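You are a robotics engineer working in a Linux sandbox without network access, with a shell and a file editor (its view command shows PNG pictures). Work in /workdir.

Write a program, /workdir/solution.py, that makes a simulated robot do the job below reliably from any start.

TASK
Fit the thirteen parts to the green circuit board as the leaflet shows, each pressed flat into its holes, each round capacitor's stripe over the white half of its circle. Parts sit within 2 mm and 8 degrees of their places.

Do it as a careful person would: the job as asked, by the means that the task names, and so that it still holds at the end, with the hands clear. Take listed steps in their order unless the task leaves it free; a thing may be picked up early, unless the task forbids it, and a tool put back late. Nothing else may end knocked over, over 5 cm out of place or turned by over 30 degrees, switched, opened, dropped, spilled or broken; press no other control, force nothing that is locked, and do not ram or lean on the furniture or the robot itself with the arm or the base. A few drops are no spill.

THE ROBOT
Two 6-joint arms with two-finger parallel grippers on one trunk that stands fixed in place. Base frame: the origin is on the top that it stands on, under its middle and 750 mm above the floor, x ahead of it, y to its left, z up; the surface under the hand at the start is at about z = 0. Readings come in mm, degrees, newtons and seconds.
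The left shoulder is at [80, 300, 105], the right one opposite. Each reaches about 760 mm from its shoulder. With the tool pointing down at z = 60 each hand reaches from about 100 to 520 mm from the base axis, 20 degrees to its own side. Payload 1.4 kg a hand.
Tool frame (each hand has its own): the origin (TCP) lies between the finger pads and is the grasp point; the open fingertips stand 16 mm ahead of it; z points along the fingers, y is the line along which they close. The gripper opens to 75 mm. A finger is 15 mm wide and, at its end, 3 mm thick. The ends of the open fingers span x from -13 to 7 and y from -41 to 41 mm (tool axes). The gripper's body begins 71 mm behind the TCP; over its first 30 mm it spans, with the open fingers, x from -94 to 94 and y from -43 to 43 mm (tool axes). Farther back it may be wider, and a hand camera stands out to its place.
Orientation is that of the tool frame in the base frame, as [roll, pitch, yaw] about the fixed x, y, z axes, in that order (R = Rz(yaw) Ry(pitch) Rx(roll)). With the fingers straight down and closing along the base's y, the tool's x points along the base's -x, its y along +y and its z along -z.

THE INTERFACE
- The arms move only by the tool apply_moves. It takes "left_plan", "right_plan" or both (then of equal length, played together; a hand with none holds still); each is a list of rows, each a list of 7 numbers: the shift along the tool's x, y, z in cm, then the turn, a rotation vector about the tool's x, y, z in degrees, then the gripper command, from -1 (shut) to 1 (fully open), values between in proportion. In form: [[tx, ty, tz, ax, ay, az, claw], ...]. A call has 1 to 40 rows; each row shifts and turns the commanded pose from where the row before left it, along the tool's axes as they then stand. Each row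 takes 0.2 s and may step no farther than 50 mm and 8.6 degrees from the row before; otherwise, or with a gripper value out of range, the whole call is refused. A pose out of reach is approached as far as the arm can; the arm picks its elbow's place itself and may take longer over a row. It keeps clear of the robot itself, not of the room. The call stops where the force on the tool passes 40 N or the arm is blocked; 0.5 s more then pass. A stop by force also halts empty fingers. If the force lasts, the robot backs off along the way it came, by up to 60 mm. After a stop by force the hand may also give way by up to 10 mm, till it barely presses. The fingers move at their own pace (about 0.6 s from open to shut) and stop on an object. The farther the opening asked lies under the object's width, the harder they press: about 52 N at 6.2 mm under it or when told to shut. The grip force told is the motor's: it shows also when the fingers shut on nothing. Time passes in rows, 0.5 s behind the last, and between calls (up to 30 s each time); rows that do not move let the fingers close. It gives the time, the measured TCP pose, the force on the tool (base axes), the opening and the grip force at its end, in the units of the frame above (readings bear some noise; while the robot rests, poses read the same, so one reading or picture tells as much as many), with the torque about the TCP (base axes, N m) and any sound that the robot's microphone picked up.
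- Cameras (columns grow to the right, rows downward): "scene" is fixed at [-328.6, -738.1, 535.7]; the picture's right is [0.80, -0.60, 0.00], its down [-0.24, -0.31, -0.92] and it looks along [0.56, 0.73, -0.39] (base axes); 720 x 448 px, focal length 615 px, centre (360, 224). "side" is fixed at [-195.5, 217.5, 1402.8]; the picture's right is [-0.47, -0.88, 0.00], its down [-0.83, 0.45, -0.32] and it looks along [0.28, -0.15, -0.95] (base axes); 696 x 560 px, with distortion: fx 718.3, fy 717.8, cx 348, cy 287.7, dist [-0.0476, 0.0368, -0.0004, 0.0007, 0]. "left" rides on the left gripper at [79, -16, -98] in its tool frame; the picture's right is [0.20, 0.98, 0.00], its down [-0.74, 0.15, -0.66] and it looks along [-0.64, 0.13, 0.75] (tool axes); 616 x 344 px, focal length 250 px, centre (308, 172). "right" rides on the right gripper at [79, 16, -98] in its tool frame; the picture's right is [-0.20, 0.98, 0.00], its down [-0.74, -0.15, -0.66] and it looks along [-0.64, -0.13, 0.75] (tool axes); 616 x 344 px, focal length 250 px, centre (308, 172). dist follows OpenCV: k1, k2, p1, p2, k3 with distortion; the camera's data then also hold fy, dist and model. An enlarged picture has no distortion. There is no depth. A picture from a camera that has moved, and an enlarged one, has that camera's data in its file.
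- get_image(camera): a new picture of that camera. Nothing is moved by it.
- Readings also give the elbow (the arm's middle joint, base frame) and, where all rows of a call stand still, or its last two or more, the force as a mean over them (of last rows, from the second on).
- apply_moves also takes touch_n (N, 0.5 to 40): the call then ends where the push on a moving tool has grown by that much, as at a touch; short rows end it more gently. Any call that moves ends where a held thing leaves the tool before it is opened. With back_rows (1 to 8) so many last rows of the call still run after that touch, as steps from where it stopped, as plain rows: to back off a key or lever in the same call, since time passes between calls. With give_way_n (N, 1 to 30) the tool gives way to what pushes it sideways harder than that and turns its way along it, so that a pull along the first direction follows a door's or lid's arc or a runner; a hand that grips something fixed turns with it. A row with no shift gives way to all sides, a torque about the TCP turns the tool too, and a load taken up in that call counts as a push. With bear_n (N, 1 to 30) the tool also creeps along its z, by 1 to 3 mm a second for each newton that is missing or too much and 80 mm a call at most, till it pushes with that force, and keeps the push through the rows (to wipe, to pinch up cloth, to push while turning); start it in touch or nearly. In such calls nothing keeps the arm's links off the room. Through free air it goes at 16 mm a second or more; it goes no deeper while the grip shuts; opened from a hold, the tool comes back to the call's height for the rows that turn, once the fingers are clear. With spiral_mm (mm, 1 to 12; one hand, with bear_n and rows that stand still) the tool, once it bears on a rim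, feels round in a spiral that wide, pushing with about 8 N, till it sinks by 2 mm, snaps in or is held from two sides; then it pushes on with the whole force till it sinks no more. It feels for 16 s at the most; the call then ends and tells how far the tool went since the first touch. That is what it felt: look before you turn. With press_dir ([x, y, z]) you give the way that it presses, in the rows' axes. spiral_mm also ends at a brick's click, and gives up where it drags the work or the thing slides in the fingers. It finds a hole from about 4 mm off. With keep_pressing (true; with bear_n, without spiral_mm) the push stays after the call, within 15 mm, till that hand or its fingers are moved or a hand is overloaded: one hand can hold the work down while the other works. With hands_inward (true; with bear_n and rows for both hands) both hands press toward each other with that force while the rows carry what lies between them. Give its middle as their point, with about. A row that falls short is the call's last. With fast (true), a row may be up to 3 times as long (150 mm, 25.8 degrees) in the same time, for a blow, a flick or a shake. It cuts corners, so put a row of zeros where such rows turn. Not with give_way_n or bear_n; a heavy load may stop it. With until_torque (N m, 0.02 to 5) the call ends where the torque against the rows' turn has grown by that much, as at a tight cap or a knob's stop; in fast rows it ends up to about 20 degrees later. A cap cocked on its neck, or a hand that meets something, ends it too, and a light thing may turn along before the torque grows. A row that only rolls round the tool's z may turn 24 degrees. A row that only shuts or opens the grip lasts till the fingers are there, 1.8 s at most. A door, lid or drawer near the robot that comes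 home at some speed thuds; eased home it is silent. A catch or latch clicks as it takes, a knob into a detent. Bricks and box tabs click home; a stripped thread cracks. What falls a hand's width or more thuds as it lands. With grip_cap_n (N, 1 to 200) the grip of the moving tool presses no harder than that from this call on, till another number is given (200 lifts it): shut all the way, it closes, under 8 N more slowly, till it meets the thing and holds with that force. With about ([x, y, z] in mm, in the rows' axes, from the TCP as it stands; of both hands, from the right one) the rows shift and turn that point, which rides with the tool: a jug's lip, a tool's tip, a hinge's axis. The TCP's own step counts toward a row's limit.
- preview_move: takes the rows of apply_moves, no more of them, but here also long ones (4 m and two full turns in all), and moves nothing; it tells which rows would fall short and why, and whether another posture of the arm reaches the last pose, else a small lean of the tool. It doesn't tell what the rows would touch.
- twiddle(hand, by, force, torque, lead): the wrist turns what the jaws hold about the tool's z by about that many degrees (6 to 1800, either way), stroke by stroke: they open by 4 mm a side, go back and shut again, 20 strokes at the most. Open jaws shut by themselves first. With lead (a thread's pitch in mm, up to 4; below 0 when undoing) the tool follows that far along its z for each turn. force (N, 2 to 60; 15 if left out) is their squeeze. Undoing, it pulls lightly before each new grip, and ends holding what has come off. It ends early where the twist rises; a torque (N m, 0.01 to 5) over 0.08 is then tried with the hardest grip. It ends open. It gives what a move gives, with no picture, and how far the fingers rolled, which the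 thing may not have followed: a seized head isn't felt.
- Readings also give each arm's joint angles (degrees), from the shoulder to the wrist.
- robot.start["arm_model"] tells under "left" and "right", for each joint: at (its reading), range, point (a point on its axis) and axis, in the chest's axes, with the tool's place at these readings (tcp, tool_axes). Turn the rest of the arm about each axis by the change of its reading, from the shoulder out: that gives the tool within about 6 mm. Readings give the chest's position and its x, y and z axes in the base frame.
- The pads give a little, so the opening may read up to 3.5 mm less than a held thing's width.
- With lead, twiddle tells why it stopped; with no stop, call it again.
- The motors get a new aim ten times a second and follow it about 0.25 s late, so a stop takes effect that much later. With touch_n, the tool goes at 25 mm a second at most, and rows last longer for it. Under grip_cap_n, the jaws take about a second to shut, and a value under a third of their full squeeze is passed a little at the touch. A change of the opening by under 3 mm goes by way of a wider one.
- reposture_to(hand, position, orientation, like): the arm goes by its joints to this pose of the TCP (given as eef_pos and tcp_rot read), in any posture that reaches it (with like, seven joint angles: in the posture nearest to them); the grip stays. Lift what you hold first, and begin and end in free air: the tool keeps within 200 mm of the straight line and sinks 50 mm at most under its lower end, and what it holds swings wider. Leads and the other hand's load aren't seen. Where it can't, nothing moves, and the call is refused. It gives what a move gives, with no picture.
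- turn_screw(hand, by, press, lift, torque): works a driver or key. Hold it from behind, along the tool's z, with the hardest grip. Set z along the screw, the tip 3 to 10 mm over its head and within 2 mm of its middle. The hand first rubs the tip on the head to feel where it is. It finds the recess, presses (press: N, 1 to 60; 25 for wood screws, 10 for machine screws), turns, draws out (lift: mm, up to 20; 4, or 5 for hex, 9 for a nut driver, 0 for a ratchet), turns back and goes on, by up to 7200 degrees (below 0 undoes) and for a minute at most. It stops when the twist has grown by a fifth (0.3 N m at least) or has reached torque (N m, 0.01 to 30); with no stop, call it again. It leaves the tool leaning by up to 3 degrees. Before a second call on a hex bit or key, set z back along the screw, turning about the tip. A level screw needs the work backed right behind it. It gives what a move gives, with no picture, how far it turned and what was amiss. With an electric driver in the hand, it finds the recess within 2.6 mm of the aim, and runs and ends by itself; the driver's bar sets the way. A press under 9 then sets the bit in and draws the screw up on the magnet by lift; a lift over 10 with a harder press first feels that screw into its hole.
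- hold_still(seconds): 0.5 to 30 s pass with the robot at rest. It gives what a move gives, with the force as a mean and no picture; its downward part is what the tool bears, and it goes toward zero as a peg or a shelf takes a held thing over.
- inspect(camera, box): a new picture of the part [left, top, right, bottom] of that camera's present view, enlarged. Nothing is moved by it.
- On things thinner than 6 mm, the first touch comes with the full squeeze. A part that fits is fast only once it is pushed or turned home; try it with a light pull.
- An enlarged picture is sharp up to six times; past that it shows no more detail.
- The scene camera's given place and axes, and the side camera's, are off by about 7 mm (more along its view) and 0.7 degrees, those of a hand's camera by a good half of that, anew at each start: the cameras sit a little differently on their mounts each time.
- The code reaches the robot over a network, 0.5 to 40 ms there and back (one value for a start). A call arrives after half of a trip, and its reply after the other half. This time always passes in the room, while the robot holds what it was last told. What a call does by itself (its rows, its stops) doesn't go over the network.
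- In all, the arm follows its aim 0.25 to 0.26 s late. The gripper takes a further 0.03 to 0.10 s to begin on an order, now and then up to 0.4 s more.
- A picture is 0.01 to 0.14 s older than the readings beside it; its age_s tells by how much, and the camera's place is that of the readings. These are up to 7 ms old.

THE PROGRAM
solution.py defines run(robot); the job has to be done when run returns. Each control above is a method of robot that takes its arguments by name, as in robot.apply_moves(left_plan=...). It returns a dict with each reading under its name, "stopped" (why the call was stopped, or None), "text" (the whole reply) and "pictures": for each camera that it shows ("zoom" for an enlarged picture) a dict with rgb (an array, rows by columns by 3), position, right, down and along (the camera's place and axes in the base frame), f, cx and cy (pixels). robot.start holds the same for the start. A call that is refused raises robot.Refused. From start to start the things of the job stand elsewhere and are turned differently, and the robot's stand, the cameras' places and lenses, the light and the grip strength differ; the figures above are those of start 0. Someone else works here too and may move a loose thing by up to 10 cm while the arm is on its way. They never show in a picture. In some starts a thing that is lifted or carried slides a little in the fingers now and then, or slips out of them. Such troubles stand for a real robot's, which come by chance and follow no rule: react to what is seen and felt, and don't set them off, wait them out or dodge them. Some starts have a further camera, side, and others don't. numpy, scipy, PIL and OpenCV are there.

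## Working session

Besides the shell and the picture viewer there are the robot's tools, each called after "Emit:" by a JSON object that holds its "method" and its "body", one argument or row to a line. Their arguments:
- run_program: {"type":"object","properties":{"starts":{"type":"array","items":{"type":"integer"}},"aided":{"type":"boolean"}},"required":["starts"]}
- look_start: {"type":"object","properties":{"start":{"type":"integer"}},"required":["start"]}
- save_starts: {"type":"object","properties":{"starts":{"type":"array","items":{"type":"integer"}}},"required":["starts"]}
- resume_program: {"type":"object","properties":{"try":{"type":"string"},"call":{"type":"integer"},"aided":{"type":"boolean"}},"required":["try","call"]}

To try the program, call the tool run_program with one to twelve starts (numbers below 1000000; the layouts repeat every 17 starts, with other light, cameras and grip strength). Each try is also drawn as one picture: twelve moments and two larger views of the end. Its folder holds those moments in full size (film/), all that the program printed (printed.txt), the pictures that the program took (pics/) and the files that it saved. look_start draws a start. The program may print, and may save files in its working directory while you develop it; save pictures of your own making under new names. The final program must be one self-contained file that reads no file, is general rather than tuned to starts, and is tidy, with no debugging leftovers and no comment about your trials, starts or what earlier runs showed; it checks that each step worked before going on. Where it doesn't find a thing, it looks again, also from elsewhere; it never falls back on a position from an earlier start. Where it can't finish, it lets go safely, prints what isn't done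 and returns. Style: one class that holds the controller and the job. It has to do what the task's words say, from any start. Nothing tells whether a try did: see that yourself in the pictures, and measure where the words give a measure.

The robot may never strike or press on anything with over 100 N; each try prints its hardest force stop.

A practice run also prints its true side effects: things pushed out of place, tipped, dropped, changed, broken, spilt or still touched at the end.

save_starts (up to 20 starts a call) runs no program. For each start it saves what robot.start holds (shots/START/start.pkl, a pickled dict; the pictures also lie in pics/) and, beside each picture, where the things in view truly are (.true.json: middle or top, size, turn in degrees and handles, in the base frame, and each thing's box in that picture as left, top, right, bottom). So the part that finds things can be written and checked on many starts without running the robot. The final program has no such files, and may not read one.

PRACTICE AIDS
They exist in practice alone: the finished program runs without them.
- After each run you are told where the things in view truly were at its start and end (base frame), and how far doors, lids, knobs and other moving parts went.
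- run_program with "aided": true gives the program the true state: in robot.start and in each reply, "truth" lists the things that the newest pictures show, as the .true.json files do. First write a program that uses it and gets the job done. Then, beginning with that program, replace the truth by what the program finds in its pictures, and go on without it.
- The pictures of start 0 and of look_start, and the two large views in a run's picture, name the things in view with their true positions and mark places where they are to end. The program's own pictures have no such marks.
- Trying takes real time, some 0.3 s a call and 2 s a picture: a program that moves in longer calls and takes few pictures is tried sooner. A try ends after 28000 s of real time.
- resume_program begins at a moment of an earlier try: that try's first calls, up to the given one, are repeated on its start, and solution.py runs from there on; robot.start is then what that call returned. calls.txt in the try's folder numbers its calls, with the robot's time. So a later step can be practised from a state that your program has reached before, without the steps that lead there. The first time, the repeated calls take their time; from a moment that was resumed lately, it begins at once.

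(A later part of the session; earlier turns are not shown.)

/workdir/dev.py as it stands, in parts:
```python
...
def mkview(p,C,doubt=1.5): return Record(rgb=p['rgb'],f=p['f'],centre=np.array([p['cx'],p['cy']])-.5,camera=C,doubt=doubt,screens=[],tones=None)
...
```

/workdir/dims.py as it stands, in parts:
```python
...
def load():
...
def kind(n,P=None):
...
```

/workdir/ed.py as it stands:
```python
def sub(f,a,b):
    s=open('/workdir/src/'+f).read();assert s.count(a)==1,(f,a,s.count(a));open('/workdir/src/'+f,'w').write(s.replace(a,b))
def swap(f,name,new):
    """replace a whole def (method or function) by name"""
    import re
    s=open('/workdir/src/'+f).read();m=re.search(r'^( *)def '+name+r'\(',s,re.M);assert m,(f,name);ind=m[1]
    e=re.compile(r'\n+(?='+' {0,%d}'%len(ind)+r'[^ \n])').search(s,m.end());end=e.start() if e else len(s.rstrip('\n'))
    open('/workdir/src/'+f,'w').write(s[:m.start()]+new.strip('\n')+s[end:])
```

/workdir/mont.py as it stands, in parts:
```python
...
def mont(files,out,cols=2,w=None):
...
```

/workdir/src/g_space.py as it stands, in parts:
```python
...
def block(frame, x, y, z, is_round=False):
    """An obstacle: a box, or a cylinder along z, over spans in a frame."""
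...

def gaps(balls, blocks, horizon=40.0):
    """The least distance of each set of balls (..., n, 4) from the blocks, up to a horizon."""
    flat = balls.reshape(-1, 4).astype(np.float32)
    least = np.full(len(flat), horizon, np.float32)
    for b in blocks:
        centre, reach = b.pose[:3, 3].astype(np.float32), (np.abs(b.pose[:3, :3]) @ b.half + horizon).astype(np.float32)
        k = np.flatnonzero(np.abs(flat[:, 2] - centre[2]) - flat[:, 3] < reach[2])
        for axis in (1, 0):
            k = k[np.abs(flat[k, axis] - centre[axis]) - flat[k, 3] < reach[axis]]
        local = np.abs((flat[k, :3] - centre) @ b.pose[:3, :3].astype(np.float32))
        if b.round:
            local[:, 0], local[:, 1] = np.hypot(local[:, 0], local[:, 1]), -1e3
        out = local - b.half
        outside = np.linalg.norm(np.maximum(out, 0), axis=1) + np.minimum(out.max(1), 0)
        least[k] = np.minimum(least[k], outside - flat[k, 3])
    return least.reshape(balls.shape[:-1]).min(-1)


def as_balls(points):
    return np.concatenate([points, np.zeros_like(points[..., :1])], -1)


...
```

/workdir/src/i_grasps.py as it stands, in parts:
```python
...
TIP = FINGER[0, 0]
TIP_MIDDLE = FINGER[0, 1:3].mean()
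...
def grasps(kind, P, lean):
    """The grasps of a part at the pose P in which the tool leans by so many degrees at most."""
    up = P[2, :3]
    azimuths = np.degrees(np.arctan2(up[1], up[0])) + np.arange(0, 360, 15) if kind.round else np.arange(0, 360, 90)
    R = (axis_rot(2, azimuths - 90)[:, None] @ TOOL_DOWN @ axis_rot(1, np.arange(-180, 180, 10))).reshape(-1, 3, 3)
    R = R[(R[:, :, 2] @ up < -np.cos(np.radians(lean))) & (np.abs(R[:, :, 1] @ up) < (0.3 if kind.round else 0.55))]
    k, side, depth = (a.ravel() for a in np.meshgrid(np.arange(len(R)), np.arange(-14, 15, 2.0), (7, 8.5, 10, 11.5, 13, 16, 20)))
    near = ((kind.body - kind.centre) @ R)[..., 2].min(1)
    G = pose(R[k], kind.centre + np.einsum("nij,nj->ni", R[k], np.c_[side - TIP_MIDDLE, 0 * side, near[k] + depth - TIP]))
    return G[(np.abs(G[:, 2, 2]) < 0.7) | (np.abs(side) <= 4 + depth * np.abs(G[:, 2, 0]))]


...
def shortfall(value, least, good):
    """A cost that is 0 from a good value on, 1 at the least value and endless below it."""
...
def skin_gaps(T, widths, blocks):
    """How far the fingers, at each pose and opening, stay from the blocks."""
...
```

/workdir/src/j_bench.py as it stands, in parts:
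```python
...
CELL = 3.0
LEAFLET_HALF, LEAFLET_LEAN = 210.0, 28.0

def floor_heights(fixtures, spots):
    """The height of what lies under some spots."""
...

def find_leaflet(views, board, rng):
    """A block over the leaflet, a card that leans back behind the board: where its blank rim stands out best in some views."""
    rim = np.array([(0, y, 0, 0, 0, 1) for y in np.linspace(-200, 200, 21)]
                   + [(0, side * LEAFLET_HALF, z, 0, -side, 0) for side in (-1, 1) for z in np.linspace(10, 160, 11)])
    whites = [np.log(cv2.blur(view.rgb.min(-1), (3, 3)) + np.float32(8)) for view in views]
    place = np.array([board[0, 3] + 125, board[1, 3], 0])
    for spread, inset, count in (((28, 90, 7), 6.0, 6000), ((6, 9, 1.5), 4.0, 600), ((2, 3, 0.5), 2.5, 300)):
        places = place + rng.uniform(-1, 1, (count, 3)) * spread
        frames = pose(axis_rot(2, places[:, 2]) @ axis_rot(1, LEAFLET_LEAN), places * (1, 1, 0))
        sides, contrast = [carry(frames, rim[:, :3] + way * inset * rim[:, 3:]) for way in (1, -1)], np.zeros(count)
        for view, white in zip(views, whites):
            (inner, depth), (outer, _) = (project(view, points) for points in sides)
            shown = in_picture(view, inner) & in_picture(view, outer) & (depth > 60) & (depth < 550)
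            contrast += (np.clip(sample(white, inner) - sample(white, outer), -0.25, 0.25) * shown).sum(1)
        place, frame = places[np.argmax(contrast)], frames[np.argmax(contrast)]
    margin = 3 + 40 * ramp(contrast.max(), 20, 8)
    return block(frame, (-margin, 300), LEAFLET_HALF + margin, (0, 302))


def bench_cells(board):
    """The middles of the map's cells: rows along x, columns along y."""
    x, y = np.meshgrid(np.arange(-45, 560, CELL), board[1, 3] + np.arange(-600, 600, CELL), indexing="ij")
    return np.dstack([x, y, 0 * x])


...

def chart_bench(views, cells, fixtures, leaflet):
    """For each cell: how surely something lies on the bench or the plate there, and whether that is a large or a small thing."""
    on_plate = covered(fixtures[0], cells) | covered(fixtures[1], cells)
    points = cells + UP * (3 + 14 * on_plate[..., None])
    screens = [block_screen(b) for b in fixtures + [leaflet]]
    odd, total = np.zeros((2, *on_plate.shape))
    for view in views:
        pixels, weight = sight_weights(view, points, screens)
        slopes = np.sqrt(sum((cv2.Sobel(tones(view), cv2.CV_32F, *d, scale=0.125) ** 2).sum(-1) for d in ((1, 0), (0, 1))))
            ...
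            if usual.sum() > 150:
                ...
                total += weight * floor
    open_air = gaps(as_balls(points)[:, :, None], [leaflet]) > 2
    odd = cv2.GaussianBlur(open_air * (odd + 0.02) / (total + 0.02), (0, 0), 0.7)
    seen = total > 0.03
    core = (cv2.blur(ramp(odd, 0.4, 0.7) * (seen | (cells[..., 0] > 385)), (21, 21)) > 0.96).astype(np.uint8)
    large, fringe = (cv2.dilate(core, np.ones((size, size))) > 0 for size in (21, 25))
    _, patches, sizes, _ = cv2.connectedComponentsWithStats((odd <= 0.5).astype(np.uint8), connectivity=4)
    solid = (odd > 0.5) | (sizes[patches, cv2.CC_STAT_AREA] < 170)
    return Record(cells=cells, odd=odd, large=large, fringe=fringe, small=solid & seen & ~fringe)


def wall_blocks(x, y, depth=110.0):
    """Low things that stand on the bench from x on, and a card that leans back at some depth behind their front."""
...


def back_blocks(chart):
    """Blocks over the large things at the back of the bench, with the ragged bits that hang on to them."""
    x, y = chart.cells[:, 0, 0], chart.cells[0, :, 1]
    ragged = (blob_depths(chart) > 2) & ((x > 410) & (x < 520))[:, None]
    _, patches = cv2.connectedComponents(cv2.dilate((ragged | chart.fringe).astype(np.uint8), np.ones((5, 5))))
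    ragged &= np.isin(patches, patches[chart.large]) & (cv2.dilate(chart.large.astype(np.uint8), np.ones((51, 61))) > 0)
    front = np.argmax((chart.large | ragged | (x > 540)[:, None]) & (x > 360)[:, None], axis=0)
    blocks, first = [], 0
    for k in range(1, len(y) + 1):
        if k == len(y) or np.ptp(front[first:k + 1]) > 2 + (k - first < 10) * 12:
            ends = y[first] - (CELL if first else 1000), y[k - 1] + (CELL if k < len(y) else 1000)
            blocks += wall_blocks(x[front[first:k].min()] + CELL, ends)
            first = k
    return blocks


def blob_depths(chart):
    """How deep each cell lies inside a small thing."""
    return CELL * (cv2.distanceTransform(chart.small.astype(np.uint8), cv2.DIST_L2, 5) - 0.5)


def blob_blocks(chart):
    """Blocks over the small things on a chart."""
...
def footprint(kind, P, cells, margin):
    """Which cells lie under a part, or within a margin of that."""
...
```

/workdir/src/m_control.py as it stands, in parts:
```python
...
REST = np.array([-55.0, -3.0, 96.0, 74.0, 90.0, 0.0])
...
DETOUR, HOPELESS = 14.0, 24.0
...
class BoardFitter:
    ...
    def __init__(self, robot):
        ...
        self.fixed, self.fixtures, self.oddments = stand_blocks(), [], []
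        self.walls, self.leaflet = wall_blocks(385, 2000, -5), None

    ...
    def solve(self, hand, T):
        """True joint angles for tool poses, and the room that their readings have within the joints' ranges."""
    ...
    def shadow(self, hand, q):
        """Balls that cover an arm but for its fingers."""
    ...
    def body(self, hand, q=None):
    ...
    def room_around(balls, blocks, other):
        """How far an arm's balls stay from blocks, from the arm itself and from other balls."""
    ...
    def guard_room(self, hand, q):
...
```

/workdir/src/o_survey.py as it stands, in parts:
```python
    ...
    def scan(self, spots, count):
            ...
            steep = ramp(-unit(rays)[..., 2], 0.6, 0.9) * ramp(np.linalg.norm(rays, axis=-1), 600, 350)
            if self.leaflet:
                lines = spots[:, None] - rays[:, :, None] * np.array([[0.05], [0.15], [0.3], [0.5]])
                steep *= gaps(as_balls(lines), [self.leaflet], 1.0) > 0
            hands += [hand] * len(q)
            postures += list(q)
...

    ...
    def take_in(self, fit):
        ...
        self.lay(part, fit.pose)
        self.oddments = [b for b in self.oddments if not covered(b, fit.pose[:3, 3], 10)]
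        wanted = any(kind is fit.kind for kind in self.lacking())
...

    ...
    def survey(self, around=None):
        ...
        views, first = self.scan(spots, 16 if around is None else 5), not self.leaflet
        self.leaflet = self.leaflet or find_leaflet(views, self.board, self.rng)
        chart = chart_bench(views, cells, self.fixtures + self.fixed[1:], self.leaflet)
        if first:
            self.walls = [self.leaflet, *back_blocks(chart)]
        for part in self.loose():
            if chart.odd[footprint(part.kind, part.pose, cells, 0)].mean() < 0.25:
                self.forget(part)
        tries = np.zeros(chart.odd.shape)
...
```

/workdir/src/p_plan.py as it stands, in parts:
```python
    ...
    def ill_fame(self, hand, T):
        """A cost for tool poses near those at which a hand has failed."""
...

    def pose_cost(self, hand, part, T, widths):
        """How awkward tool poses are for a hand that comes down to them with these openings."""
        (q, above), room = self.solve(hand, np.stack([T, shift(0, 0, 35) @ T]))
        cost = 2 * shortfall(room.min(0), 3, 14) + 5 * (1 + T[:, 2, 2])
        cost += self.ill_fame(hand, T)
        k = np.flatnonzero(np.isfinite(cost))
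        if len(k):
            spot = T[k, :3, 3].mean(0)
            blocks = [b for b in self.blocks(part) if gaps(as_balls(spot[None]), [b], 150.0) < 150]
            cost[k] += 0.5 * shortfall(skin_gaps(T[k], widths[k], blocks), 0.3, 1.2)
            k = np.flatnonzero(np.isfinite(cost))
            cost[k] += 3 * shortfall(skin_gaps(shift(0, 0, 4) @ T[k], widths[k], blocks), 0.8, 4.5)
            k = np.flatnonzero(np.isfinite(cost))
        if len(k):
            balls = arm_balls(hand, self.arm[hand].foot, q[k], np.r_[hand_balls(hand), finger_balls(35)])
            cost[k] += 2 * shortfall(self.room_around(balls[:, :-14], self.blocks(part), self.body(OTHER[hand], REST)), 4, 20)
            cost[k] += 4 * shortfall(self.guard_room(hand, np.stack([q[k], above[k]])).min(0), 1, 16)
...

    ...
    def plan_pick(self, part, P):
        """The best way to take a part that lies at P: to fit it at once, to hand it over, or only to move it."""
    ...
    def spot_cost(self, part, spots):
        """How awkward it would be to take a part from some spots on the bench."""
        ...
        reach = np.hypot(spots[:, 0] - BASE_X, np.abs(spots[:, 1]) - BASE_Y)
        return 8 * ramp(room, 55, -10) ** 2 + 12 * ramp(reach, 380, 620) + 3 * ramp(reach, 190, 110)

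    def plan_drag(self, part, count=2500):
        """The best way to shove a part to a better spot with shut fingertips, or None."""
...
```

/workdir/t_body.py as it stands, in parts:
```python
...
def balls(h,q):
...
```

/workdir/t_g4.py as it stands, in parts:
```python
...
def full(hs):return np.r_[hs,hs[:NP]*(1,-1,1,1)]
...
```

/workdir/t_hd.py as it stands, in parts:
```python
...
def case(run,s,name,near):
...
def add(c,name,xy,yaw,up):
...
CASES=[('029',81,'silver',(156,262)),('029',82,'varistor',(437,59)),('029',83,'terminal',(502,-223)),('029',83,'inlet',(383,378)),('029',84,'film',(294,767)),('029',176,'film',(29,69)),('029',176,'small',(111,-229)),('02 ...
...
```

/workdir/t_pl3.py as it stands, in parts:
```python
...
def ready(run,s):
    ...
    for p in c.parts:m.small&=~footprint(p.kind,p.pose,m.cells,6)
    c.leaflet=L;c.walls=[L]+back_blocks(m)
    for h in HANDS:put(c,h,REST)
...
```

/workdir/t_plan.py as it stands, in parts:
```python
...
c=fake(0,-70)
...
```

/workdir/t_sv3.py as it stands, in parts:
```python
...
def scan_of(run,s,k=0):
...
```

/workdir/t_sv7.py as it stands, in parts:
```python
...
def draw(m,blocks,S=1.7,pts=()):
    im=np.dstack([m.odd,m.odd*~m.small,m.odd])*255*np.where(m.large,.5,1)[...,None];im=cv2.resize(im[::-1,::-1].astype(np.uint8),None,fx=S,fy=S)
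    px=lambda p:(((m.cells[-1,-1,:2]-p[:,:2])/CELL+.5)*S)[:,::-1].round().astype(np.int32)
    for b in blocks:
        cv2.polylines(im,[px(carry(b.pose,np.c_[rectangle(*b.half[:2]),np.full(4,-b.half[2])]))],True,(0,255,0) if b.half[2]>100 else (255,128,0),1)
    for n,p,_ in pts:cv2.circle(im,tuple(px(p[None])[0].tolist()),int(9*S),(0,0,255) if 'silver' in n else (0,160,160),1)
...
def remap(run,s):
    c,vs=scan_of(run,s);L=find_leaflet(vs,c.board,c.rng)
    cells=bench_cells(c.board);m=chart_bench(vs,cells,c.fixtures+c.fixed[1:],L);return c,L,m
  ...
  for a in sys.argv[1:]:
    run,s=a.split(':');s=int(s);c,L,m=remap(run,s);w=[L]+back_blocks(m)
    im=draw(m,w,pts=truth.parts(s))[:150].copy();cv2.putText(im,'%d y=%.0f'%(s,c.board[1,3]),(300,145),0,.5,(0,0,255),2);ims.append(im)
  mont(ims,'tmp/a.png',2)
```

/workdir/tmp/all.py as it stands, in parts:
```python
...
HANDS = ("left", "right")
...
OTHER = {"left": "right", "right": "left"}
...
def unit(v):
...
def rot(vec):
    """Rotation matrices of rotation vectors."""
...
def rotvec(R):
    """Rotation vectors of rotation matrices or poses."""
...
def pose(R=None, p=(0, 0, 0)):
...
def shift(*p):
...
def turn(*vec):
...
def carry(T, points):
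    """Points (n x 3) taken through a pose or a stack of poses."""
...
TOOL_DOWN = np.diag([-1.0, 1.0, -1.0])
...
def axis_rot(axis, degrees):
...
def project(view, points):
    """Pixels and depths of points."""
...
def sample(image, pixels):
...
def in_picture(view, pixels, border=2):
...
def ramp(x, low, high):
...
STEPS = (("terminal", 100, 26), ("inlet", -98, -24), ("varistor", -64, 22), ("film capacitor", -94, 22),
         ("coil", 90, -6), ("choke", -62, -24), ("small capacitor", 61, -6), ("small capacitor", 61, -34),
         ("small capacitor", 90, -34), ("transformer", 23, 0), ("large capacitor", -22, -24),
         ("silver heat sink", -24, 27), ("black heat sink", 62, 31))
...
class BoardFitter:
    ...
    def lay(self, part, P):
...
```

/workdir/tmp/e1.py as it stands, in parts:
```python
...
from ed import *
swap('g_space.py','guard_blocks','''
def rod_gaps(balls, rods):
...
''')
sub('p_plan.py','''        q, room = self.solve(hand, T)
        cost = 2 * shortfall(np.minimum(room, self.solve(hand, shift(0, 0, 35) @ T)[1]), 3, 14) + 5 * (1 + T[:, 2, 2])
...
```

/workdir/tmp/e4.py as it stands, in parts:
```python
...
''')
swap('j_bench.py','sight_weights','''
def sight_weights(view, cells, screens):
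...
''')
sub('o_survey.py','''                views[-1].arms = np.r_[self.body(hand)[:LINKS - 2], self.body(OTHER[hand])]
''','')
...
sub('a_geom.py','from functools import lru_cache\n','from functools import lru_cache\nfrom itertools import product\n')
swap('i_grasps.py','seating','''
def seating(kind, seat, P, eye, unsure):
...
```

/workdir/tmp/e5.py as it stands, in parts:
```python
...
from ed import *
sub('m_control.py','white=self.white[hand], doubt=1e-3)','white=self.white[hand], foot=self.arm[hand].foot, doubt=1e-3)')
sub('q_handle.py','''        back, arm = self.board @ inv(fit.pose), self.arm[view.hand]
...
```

View /workdir/shots/16/pics/000_scene.png

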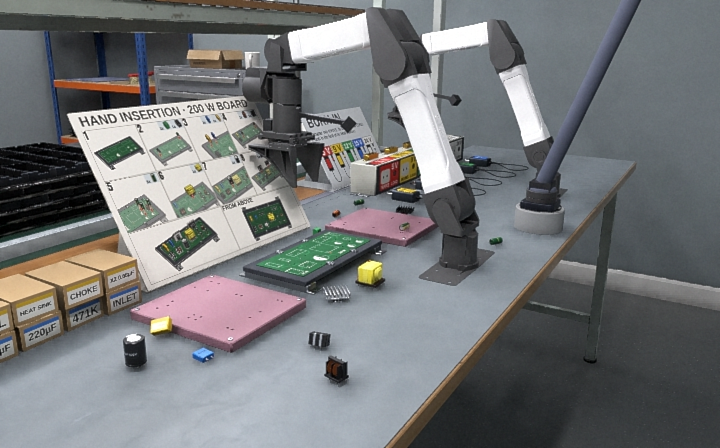

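```bash
cd /workdir && export OMP_NUM_THREADS=1 && python3 - <<'E'
from ed import *
swap('j_bench.py','wall_blocks','''
def card_block(x, y):
    """A block over any card that leans back from x on, within a span of y."""
    return block(shift(x, 0, 0) @ turn(0, 18, 0), (0, 300), y, (0, 300))
''')
swap('j_bench.py','back_blocks','''
def back_blocks(chart):
    """Blocks over the large things at the back of the bench, with the ragged bits that hang on to them.

    Low boxes stand to the left of the leaflet, and a rack with a card of its own far to the right.
    """
    x, y = chart.cells[:, 0, 0], chart.cells[0, :, 1]
    ragged = (blob_depths(chart) > 2) & ((x > 410) & (x < 520))[:, None]
    _, patches = cv2.connectedComponents(cv2.dilate((ragged | chart.fringe).astype(np.uint8), np.ones((5, 5))))
    ragged &= np.isin(patches, patches[chart.large]) & (cv2.dilate(chart.large.astype(np.uint8), np.ones((51, 61))) > 0)
    front = np.where((chart.large | ragged) & ((x > 360) & (x < 500))[:, None], x[:, None] + CELL, 640).min(0)
    blocks, first = [card_block(515, (-2000, y.mean() - 440)), card_block(640, 2000)], 0
    for k in range(1, len(y) + 1):
        if k == len(y) or np.ptp(front[first:k + 1]) > (42 if k - first < 10 else 6):
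            ends = y[first] - (CELL if first else 1000), y[k - 1] + (CELL if k < len(y) else 1000)
            blocks.append(block(np.eye(4), (front[first:k].min(), 900), ends, (0, 72 if ends[0] > y.mean() else 106)))
            first = k
    return blocks
''')
sub('m_control.py','wall_blocks(385, 2000, -5), None','[block(np.eye(4), (385, 900), 2000, (0, 106)), card_block(380, 2000)], None')
sub('i_grasps.py','(7, 8.5, 10, 11.5, 13, 16, 20)','(5.5, 7, 8.5, 10, 11.5, 13, 16, 20)')
swap('p_plan.py','pose_cost','''
    def pose_cost(self, hand, part, T, widths):
        """How awkward tool poses are for a hand that comes down to them with these openings."""
        (q, above), room = self.solve(hand, np.stack([T, shift(0, 0, 35) @ T]))
        blocks, other = self.blocks(part), self.body(OTHER[hand], REST)
        terms = (lambda k: 4 * shortfall(self.guard_room(hand, np.stack([q[k], above[k]])).min(0), 1, 16),
                 lambda k: 2 * shortfall(self.room_around(self.shadow(hand, q[k]), blocks, other), 4, 20),
                 lambda k: 0.5 * shortfall(skin_gaps(T[k], widths[k], blocks), 0.3, 1.2),
                 lambda k: 3 * shortfall(skin_gaps(shift(0, 0, 4) @ T[k], widths[k], blocks), 0.8, 4.5))
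        cost = 2 * shortfall(room.min(0), 3, 14) + 5 * (1 + T[:, 2, 2]) + self.ill_fame(hand, T)
        for term in terms:
            k = np.flatnonzero(np.isfinite(cost))
            if len(k):
                cost[k] += term(k)
        return cost
''')
swap('g_space.py','gaps','''
def gaps(balls, blocks, horizon=40.0):
    """The least distance of each set of balls (..., n, 4) from the blocks, up to a horizon."""
    flat = balls.reshape(-1, 4).astype(np.float32)
    least = np.full(len(flat), horizon, np.float32)
    low, high = (flat[:, :3] - flat[:, 3:]).min(0, initial=np.inf), (flat[:, :3] + flat[:, 3:]).max(0, initial=-np.inf)
    for b in blocks:
        centre, reach = b.pose[:3, 3].astype(np.float32), (np.abs(b.pose[:3, :3]) @ b.half + horizon).astype(np.float32)
        if (centre + reach < low).any() or (centre - reach > high).any():
            continue
        k = np.flatnonzero(np.abs(flat[:, 2] - centre[2]) - flat[:, 3] < reach[2])
        for axis in (1, 0):
            k = k[np.abs(flat[k, axis] - centre[axis]) - flat[k, 3] < reach[axis]]
        local = np.abs((flat[k, :3] - centre) @ b.pose[:3, :3].astype(np.float32))
        if b.round:
            local[:, 0], local[:, 1] = np.hypot(local[:, 0], local[:, 1]), -1e3
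        out = local - b.half
        outside = np.linalg.norm(np.maximum(out, 0), axis=1) + np.minimum(out.max(1), 0)
        least[k] = np.minimum(least[k], outside - flat[k, 3])
    return least.reshape(balls.shape[:-1]).min(-1)
''')
sub('p_plan.py','return 8 * ramp(room, 55, -10) ** 2 + 12 * ramp(reach, 380, 620) + 3 * ramp(reach, 190, 110)',
 'return 8 * ramp(room, 55, -10) ** 2 + 12 * ramp(reach, 380, 620) + 3 * ramp(reach, 190, 110) + 8 * ramp(spots[:, 0], 380, 530)')
swap('p_plan.py','plan_drag','''
    def grasp_outlook(self, part, spots):
        """The cost of a plain grasp of a part at some spots, on average over the ways that it may be turned there."""
        R = axis_rot(2, np.arange(0, 360, 30))[:, None] @ TOOL_DOWN @ axis_rot(1, np.arange(-30, 31, 15))
        tips = np.c_[spots[:, :2], floor_heights(self.fixtures, spots) + 4.5]
        T = (pose(R, tips[:, None, None]) @ shift(-TIP_MIDDLE, 0, -TIP)).reshape(-1, 4, 4)
        costs = np.array([self.pose_cost(hand, part, T, np.full(len(T), part.kind.size[:2].max() + 8)) for hand in HANDS])
        return costs.reshape(2, len(spots), 2, 6, -1).min((0, 2, 4)).clip(0, 16).mean(1)

    def shoves(self, part):
        """The steps by which a part is free to slide, and how much worse off it would be after each."""
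        points = carry(part.pose, np.r_[part.kind.body, part.kind.tips])
        centre, floor = carry(part.pose, [part.kind.centre]), points[:, 2].min()
        points[:, 2] = np.maximum(points[:, 2], floor + 4)
        steps = (self.board[:3, :3] @ axis_rot(2, np.arange(0, 360, 10)))[:, None, :, 0] * np.arange(0, 91, 10)[:, None]
        free = gaps(as_balls(points + steps[:, :, None]), [b for b in self.blocks(part) if b.pose[2, 3] + b.half[2] > floor + 4])
        is_open = np.logical_and.accumulate(free >= min(free[0, 0] - 1.5, 2.0), axis=1)
        steps = steps[is_open & np.isin(np.arange(10), (2, 3, 4, 6, 9))]
        spots = np.r_[centre, centre + steps]
        costs = self.grasp_outlook(part, spots) + 0.7 * self.spot_cost(part, spots)
        return steps, costs[1:] - costs[0] + np.linalg.norm(steps, axis=1) / 60

    def plan_shove(self, part, steps, costs):
        """The best of some tries, one for each step, at shoving a part with shut fingertips."""
        count, ways = len(steps), unit(steps)
        points, centre = carry(part.pose, np.r_[part.kind.body, part.kind.tips]), carry(part.pose, [part.kind.centre])[0]
        gap = self.rng.uniform(4, 26, count)
        tips = centre - ways * (((centre - points) @ ways.T).max(0) + gap)[:, None]
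        tips[:, 2] = np.maximum(floor_heights(self.fixtures, tips), points[:, 2].min()) + self.rng.uniform(2.5, 7, count)
        leans, yaws = (axis_rot(2, self.rng.uniform(0, 360, count)) for _ in range(2))
        T = pose(rot(leans[:, :, 0] * self.rng.uniform(0, 55, (count, 1))) @ yaws @ TOOL_DOWN, tips) @ shift(-TIP_MIDDLE, 0, -TIP)
        ends = pose(None, steps + ways * (gap - 2)[:, None]) @ T
        costs = costs + gap / 12 + np.where(tips[:, 2] < points[:, 2].max() - 2.5, 0, np.inf)
        plans = []
        for hand in HANDS:
            cost = costs + self.pose_cost(hand, part, T, np.zeros(count)) / 3
            k = np.flatnonzero(np.isfinite(cost))
            if len(k):
                cost = cost[k] + self.pose_cost(hand, part, ends[k], 0.0 * k) / 3 + shortfall(skin_gaps(T[k], 0, [part.block]), 2.0, 3.5)
                k = k[np.argmin(cost)]
                plans.append(Record(cost=cost.min(), hand=hand, start=T[k], end=ends[k], step=steps[k]))
        return plans

    def plan_drag(self, part, count=3000):
        """The best way to shove a part to a better spot, or failing that to one that is little worse; or None."""
        steps, costs = self.shoves(part)
        plans = []
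        for slack in np.linspace(-3, 5, 17):
            k = np.flatnonzero(costs < slack)
            if len(k) and min((plan.cost for plan in plans), default=np.inf) > 2 * slack:
                k = self.rng.choice(k, count)
                plans += self.plan_shove(part, steps[k], costs[k])
        return min((plan for plan in plans if np.isfinite(plan.cost)), key=lambda plan: plan.cost, default=None)
''')
E
cat > t_hd2.py <<'E'
from t_hd import *
def simulate(c,p,n=6):
    for i in range(n):
        t=time.time();r=c.plan_pick(p,p.pose);at=carry(p.pose,[p.kind.centre])[0].round()
        if r and r.cost<HOPELESS:print('   pick at',at,r.hand,'%.1f'%r.cost,'lean %.0f'%np.degrees(np.arccos(-(p.pose@r.grasp)[2,2])),'%.0fs'%(time.time()-t),flush=True);return
        d=c.plan_drag(p)
        if not d:print('   NO PLAN at',at,r and r.cost,'%.0fs'%(time.time()-t),flush=True);return
        print('   drag at',at,d.hand,'%.1f'%d.cost,d.step.round(),'tool z',d.start[:3,2],'%.0fs'%(time.time()-t),flush=True)
        P=shift(d.step)@p.pose;m=carry(P,[p.kind.centre])[0];P=shift(m)@turn(0,0,c.rng.normal()*15)@shift(-m)@P;c.lay(p,P)
if __name__=='__main__':
  for i in map(int,sys.argv[1:]):
    if i<len(CASES):a=CASES[i];c,p=case(*a)
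    else:
        a='81 film';c=ready('029',81);p=add(c,'film capacitor',(419,213),115,(1,0,0));p.slot=next(shift(u,v,0) for n,u,v in STEPS if n==p.kind.name)
        _,L,m=remap('029',81)
        for q in c.parts:m.small&=~footprint(q.kind,q.pose,m.cells,6)
        c.walls=[L]+back_blocks(m)
    print('==',a,flush=True);simulate(c,p)
E
python3 t_hd2.py 0 1 2 3 9 > tmp/p1.txt 2>&1 & python3 t_hd2.py 4 5 6 7 8 > tmp/p2.txt 2>&1; wait; cat tmp/p1.txt tmp/p2.txt
```

```text
== ('029', 81, 'silver', (156, 262))
   drag at [156. 262.   9.] right -10.9 [23. 19.  0.] tool z [-0.22  0.52 -0.82] 1s
   drag at [179. 281.   9.] left 0.2 [-16.  89.   0.] tool z [-0.14  0.3  -0.94] 0s
   drag at [164. 370.   9.] left -4.0 [30. 52.  0.] tool z [-0.25 -0.21 -0.95] 1s
   pick at [194. 422.   9.] left 7.2 lean 28 1s
== ('029', 82, 'varistor', (437, 59))
   drag at [437.  59.   4.] left 1.3 [-23. -19.   0.] tool z [ 0.74 -0.03 -0.68] 1s
   drag at [414.  40.   4.] left -6.3 [-23.  19.   0.] tool z [ 0.45 -0.23 -0.86] 0s
   pick at [391.  59.   4.] left 5.7 lean 0 1s
== ('029', 83, 'terminal', (502, -223))
   drag at [ 502. -223.    4.] right -17.0 [-90.  -1.   0.] tool z [ 0.27  0.2  -0.94] 0s
   pick at [ 412. -224.    4.] right 7.1 lean 40 1s
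== ('029', 83, 'inlet', (383, 378))
   drag at [383. 378.   7.] left -12.4 [-21.  56.   0.] tool z [ 0.67  0.3  -0.68] 0s
   pick at [362. 434.   7.] left 4.7 lean 30 1s
== 81 film
   drag at [419. 213.   5.] left 2.5 [20. -0.  0.] tool z [ 0.38 -0.17 -0.91] 1s
   drag at [439. 213.   5.] left 5.6 [19. -7.  0.] tool z [ 0.56 -0.24 -0.79] 1s
   NO PLAN at [458. 206.   5.] None 1s
== ('029', 84, 'film', (294, 767))
   drag at [294. 767.  11.] left -14.6 [-10.  28.   0.] tool z [ 0.09  0.32 -0.94] 0s
   drag at [284. 795.  11.] left 1.5 [-20.  -0.   0.] tool z [ 0.17  0.26 -0.95] 0s
   pick at [264. 795.  11.] left 18.7 lean 45 0s
== ('029', 176, 'film', (29, 69))
   drag at [29. 69.  5.] right -15.2 [-78.  45.   0.] tool z [-0.06 -0.1  -0.99] 1s
   pick at [-49. 114.   5.] right 2.3 lean 0 1s
== ('029', 176, 'small', (111, -229))
   drag at [ 111. -229.    7.] right -7.1 [-11.  59.   0.] tool z [-0.06 -0.52 -0.85] 1s
   pick at [ 100. -170.    7.] right 14.1 lean 0 3s
== ('029', 177, 'varistor', (37, 163))
   drag at [ 37. 163.   4.] left -8.8 [ 57. -69.   0.] tool z [-0.12 -0.13 -0.98] 1s
   pick at [94. 94.  4.] left 3.3 lean 9 1s
== ('029', 177, 'terminal', (7, -160))
   pick at [   4. -163.    5.] left 8.6 lean 20 1s
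```

```bash
cd /workdir && export OMP_NUM_THREADS=1 && cat t_sv3.py | head -14; cp -r src src_bak_0900 && python3 - <<'E'
from ed import *
swap('j_bench.py','find_leaflet','''
def find_rim(views, shades, rim, place, spread, lean, rng):
    """The frame of a large thing that stands near a place, where its rim stands out best in some shade; and how unsure that is.

    The rim is given by points, each with the way into the thing.
    """
    for spread, inset, count in ((spread, 6.0, 6000), ((6, 9, 1.5), 4.0, 600), ((2, 3, 0.5), 2.5, 300)):
        places = place + rng.uniform(-1, 1, (count, 3)) * spread
        frames = pose(axis_rot(2, places[:, 2]) @ axis_rot(1, lean), places * (1, 1, 0))
        sides, contrast = [carry(frames, rim[:, :3] + way * inset * rim[:, 3:]) for way in (1, -1)], np.zeros(count)
        for view, shade in zip(views, shades):
            (inner, depth), (outer, _) = (project(view, points) for points in sides)
            shown = in_picture(view, inner) & in_picture(view, outer) & (depth > 60) & (depth < 550)
            contrast += (np.clip(sample(shade, inner) - sample(shade, outer), -0.25, 0.25) * shown).sum(1)
        place, frame = places[np.argmax(contrast)], frames[np.argmax(contrast)]
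    return frame, 3 + 40 * ramp(contrast.max() / len(rim), 0.45, 0.18)


def back_blocks(views, board, rng):
    """Blocks over what stands behind the board: the leaflet, the boxes to its left, a rack and its card far to the right, and beyond."""
    logs = [np.log(cv2.blur(view.rgb, (3, 3)) + np.float32(8)) for view in views]
    x, y = board[:2, 3]
    rim = np.array([(0, along, 0, 0, 0, 1) for along in np.linspace(-200, 200, 21)]
                   + [(0, side * LEAFLET_HALF, z, 0, -side, 0) for side in (-1, 1) for z in np.linspace(10, 160, 11)])
    frame, margin = find_rim(views, [log.min(-1) for log in logs], rim, (x + 125, y, 0), (28, 90, 7), LEAFLET_LEAN, rng)
    leaflet = block(frame, (-margin, 300), LEAFLET_HALF + margin, (0, 302))
    rim = np.array([(0, along, BOXES_TOP, 1, 0, 0) for along in np.linspace(8, 110, 8)]
                   + [(along, 0, z, 0, 1, 0) for z in (0, BOXES_TOP) for along in np.linspace(8, 78, 6)])
    frame, margin = find_rim(views, [log[..., 0] - log[..., 2] for log in logs], rim, (x + 128, y + 276, 0), (20, 30, 2), 0, rng)
    boxes = block(shift(frame[:3, 3]), (-margin - 2, 300), (-margin, 1000), (0, BOXES_TOP + 3))
    rack = block(shift(x, y, 0), (130, 500), (-1500, -455), (0, 106))
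    return [leaflet, boxes, rack, card_block(x + 240, (y - 1500, y - 440)), card_block(x + 365, 2000)]
''')
s=open('/workdir/src/j_bench.py').read()
a=s.index('def back_blocks(chart)');b=s.index('def blob_depths')
open('/workdir/src/j_bench.py','w').write(s[:a]+s[b:])
sub('j_bench.py','LEAFLET_HALF, LEAFLET_LEAN = 210.0, 28.0','LEAFLET_HALF, LEAFLET_LEAN, BOXES_TOP = 210.0, 28.0, 68.0')
sub('j_bench.py','''def chart_bench(views, cells, fixtures, leaflet):
    """For each cell: how surely something lies on the bench or the plate there, and whether that is a large or a small thing."""''','''def chart_bench(views, cells, fixtures, walls):
    """For each cell: how surely something lies on the bench or the plate there, and whether that is to be looked into."""''')
sub('j_bench.py','fixtures + [leaflet]]','fixtures + walls]')
sub('j_bench.py','''[:, :, None], [leaflet]) > 2''','''[:, :, None], walls) > 2''')
sub('j_bench.py','''    seen = total > 0.03
    core = (cv2.blur(ramp(odd, 0.4, 0.7) * (seen | (cells[..., 0] > 385)), (21, 21)) > 0.96).astype(np.uint8)
    large, fringe = (cv2.dilate(core, np.ones((size, size))) > 0 for size in (21, 25))
''','')
sub('j_bench.py','Record(cells=cells, odd=odd, large=large, fringe=fringe, small=solid & seen & ~fringe)','Record(cells=cells, odd=odd, small=solid & (total > 0.03))')
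sub('j_bench.py','np.arange(-45, 560, CELL)','np.arange(-45, 530, CELL)')
s=open('/workdir/t_sv7.py').read()
s=s.replace("*np.where(m.large,.5,1)[...,None]","").replace("L=find_leaflet(vs,c.board,c.rng)","L=back_blocks(vs,c.board,c.rng)").replace("w=[L]+back_blocks(m)","w=L+blob_blocks(m)").replace("if b.half[2]>100","if b.half[2]>20")
open('/workdir/t_sv7.py','w').write(s)
E
cat > t_bx.py <<'E'
import t_sv7
from t_sv7 import *
import dev
_f=dev.find_rim
def f(*a):
    r=_f(*a);out.append(np.r_[r[0][:2,3]-c.board[:2,3],rotvec(r[0])[2],r[1]]);return r
dev.find_rim=f
for run in ('027','029'):
  for d in sorted(glob.glob(f'runs/{run}_start*')):
    s=int(d.split('start')[1]);c,vs=scan_of(run,s);out=[];back_blocks(vs,c.board,c.rng);print(s,s%17,c.board[:2,3].round(),out[0].round(1),out[1].round(1))
E
python3 t_bx.py
```

```text
from t_ck import *
import truth
def scan_of(run,s,k=0):
    d=f'runs/{run}_start{s}';c=restore(sorted(glob.glob(d+'/v/ck*.pkl'))[0]);return c,[load_view(x) for x in pickle.load(open(sorted(glob.glob(d+'/v/sc*.pkl'))[k],'rb'))]
def draw(m,blocks,S=1.7,pts=()):
    im=np.dstack([m.odd*(1-m.pale),m.odd*~m.small,m.odd])*255*np.where(m.large,.5,1)[...,None];im=cv2.resize(im[::-1,::-1].astype(np.uint8),None,fx=S,fy=S)
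    px=lambda p:(((m.cells[-1,-1,:2]-p[:,:2])/CELL+.5)*S)[:,::-1].round().astype(np.int32)
    for b in blocks:
        cv2.polylines(im,[px(carry(b.pose,np.c_[rectangle(*b.half[:2]),np.full(4,-b.half[2])]))],True,(0,255,0) if b.half[2]>100 else (255,128,0),1)
    for n,p,_ in pts:cv2.circle(im,tuple(px(p[None])[0].tolist()),int(9*S),(0,0,255) if 'silver' in n else (0,160,160),1)
    return im
if __name__=='__main__':
  ims=[]
  for s in map(int,sys.argv[2:]):
51 0 [278. -70.] [133.1  30.8   0.7   3. ] [123.6 274.   -0.2   3. ]
52 1 [282.  29.] [126.   -8.6  -0.9   3. ] [120.9 273.8   2.2   3. ]
53 2 [276. 132.] [112.1  29.8  -0.2   3. ] [122.2 277.1   1.2   3. ]
54 3 [275. 132.] [130.8   7.3  -2.    3. ] [115.2 276.5   2.1   3. ]
55 4 [271. 426.] [123.8   7.6  -0.9   3. ] [125.  271.5  -0.1   9.3]
56 5 [279. 174.] [136.1   9.3  -1.7   3. ] [128.1 270.4  -1.2  12.3]
57 6 [269. -71.] [137.6  19.5  -0.    3. ] [120.7 279.2   0.1   3. ]
58 7 [274.  24.] [142.8  40.8  -1.2   3. ] [121.5 276.7   0.7   9.8]
59 8 [283. 333.] [134.2   7.4   1.3   3. ] [118.2 275.5  -0.2   3. ]
60 9 [282.  37.] [127.  -19.3   1.5   3. ] [122.5 274.2   2.5   3. ]
61 10 [271. 177.] [134.4  48.5  -0.7   3. ] [121.3 279.2  -1.3   3. ]
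62 11 [279. 132.] [136.   46.    1.3   3. ] [120.6 280.2   0.1  12.2]
175 5 [278. 174.] [135.4   8.7  -1.3   3. ] [131.7 269.9   1.4   3. ]
176 6 [269. -72.] [137.6  19.8  -0.7   3. ] [124.  271.7   1.6   3. ]
177 7 [274.  25.] [138.8  40.2  -0.4   3. ] [116.2 277.   -1.1   3. ]
179 9 [283.  37.] [127.3 -18.1   1.1   3. ] [120.8 279.3   1.3   3. ]
181 11 [278. 132.] [135.5  46.3   1.4   3. ] [125.3 275.8   1.2   3. ]
80 12 [278.  35.] [136.9  -3.6  -0.    3. ] [123.6 274.5   3.2   3. ]
81 13 [271. -22.] [124.5  -7.3   1.    3. ] [118.1 272.6   0.7   3. ]
82 14 [ 275. -171.] [132.1 -37.4   3.9   3. ] [124.6 271.3   1.9   3. ]
83 15 [280.  31.] [128.8 -12.2   0.2   3. ] [120.6 276.3   1.8   3. ]
84 16 [275. 430.] [137.4  42.8  -1.1   3. ] [121.  278.8  -0.4   3. ]
```

```bash
cd /workdir && export OMP_NUM_THREADS=1 && python3 - <<'E'
from ed import *
old=open('/workdir/src_bak_0900/j_bench.py').read()
leaf=old[old.index('def find_leaflet'):old.index('def bench_cells')]
swap('j_bench.py','find_rim',leaf)
swap('j_bench.py','back_blocks','''
def card_block(frame, x, y):
    """A block over any card that leans back from x on, within a span of y."""
    return block(frame @ shift(x, 0, 0) @ turn(0, 18, 0), (0, 300), y, (0, 300))


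def back_blocks(board):
    """Blocks over what stands to the sides of the leaflet: boxes to its left, a rack and its card far to the right; and over all beyond."""
    base = board @ shift(0, 0, -board[2, 3]) @ turn(0, 0, 90)
    return [block(base, (122, 500), (272, 1500), (0, 71)), block(base, (130, 500), (-1500, -455), (0, 106)),
            card_block(base, 240, (-1500, -440)), card_block(base, 365, 1500)]
''')
s=open('/workdir/src/j_bench.py').read()
a=s.rindex('def card_block');b=s.index('def blob_depths')
open('/workdir/src/j_bench.py','w').write(s[:a]+s[b:])
sub('j_bench.py','LEAFLET_HALF, LEAFLET_LEAN, BOXES_TOP = 210.0, 28.0, 68.0','LEAFLET_HALF, LEAFLET_LEAN = 210.0, 28.0')
sub('m_control.py','card_block(380, 2000)','card_block(np.eye(4), 380, 2000)')
sub('o_survey.py','''        self.leaflet = self.leaflet or find_leaflet(views, self.board, self.rng)
        chart = chart_bench(views, cells, self.fixtures + self.fixed[1:], self.leaflet)
        if first:
            self.walls = [self.leaflet, *back_blocks(chart)]
''','''        if first:
            self.leaflet = find_leaflet(views, self.board, self.rng)
            self.walls = [self.leaflet, *back_blocks(self.board)]
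        chart = chart_bench(views, cells, self.fixtures + self.fixed[1:], self.walls)
''')
sub('o_survey.py','''            self.walls = [self.leaflet, *back_blocks(chart)]
            self.oddments''','''            self.oddments''')
sub('o_survey.py','''            if self.leaflet:
                lines = spots[:, None] - rays[:, :, None] * np.array([[0.05], [0.15], [0.3], [0.5]])
                steep *= gaps(as_balls(lines), [self.leaflet], 1.0) > 0
''','''            if self.leaflet:
                lines = spots[:, None] - rays[:, :, None] * np.array([[0.05], [0.15], [0.3], [0.5]])
                steep *= gaps(as_balls(lines), self.walls, 1.0) > 0
''')
s=open('/workdir/t_sv7.py').read().replace("L=back_blocks(vs,c.board,c.rng)","L=[find_leaflet(vs,c.board,c.rng)]+back_blocks(c.board)").replace("[:150]","[:130]").replace("(300,145)","(300,125)")
open('/workdir/t_sv7.py','w').write(s)
s=open('/workdir/t_pl3.py').read().replace("c.leaflet=L;c.walls=[L]+back_blocks(m)","c.leaflet=L[0];c.walls=L;c.chart=m")
open('/workdir/t_pl3.py','w').write(s)
E
python3 t_sv7.py 027:{51..62} 029:{80..84} 029:176
```

```text
(no output)
```

View /workdir/tmp/a.png

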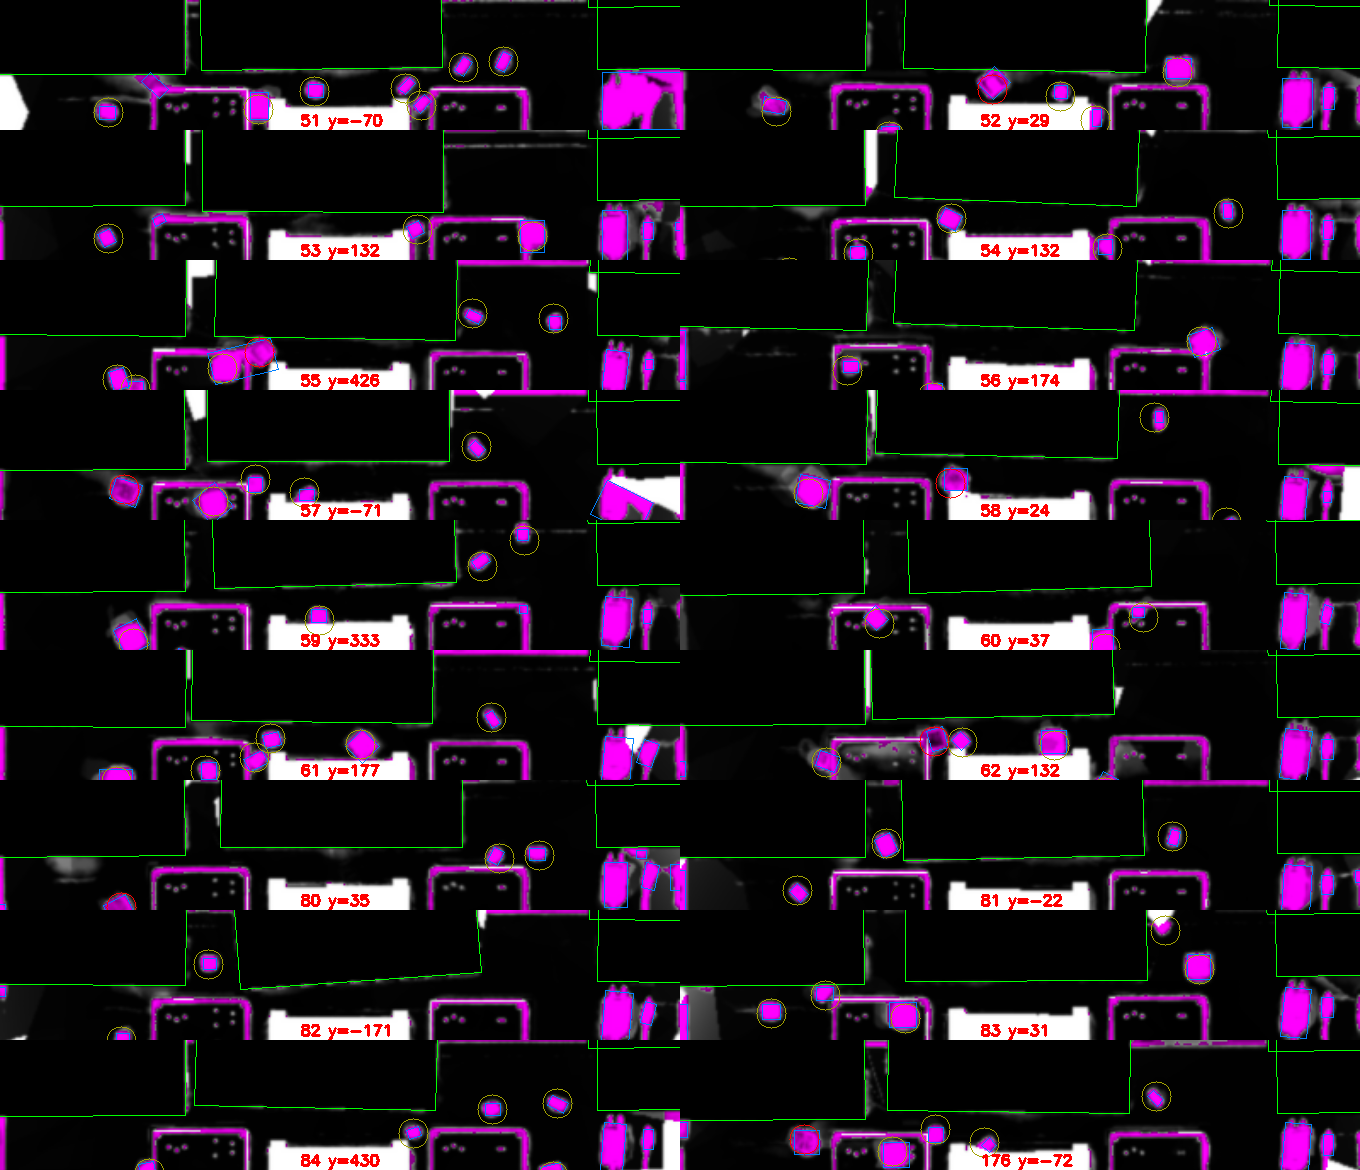

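```bash
cd /workdir && export OMP_NUM_THREADS=1 && python3 - <<'E'
from t_sv7 import *
ims=[]
for s in (0,4,14,16):
    d=pickle.load(open(f'shots/{s}/start.pkl','rb'));p=d['pictures']['scene']
    C=pose(np.stack([p['right'],p['down'],p['along']],1),p['position']);v=mkview(p,C)
    x,y=np.meshgrid(np.arange(300,-200,-2.),np.arange(1000,-800,-2.),indexing='ij');px,dep=project(v,np.dstack([x,y,0*x]))
    im=sample(v.rgb,px).astype(np.uint8)[:,:,::-1].copy();im[~in_picture(v,px)|(dep<0)]=0
    for xx in (0,-50,-100):cv2.line(im,(0,(300-xx)//2),(900,(300-xx)//2),(0,0,255),1)
    ims.append(im)
mont(ims,'tmp/a.png',2)
E
```

```text
(no output)
```

View /workdir/tmp/a.png

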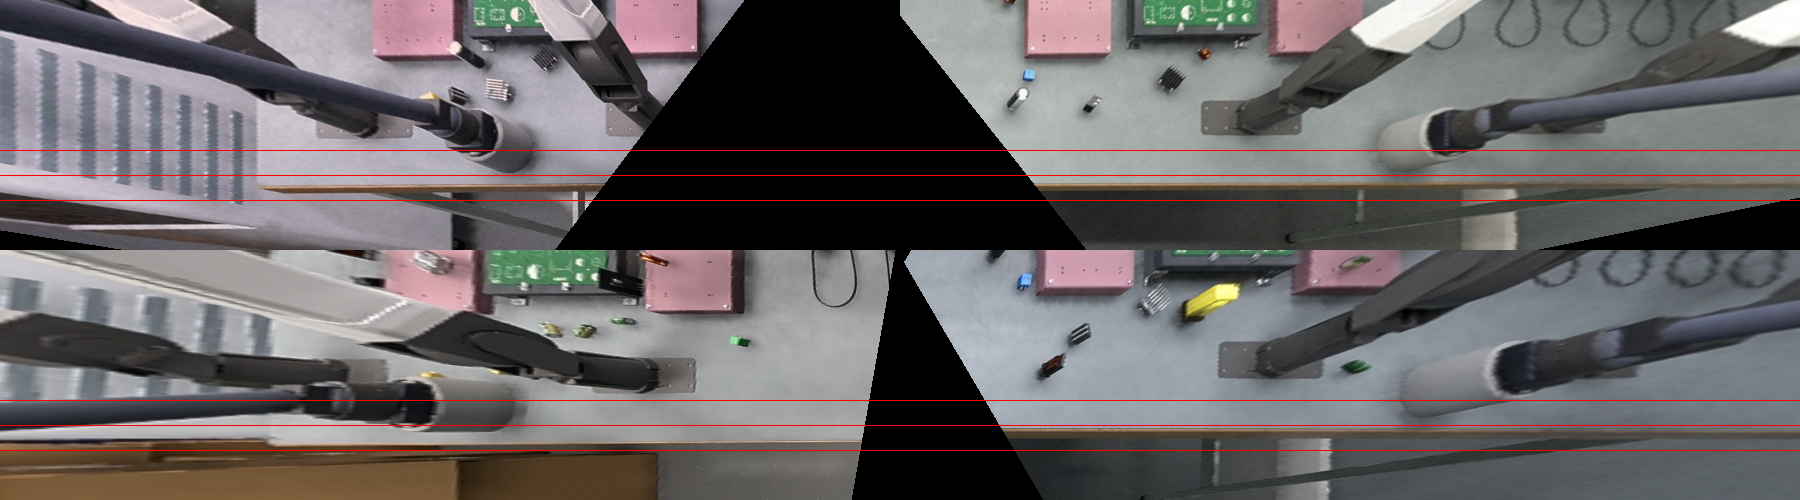

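```bash
cd /workdir && export OMP_NUM_THREADS=1 && python3 - <<'E'
from ed import *
sub('p_plan.py','''        steps = steps[is_open & np.isin(np.arange(10), (2, 3, 4, 6, 9))]
''','''        is_open &= centre[0, 0] + steps[..., 0] >= min(centre[0, 0], -5)
        steps = steps[is_open & np.isin(np.arange(10), (2, 3, 4, 6, 9))]
''')
E
sed -i 's/\[:130\]/[:]/' t_sv7.py; python3 t_sv7.py 027:51 027:57 029:82 029:81 027:55 029:84 027:58 027:62
```

```text
(no output)
```

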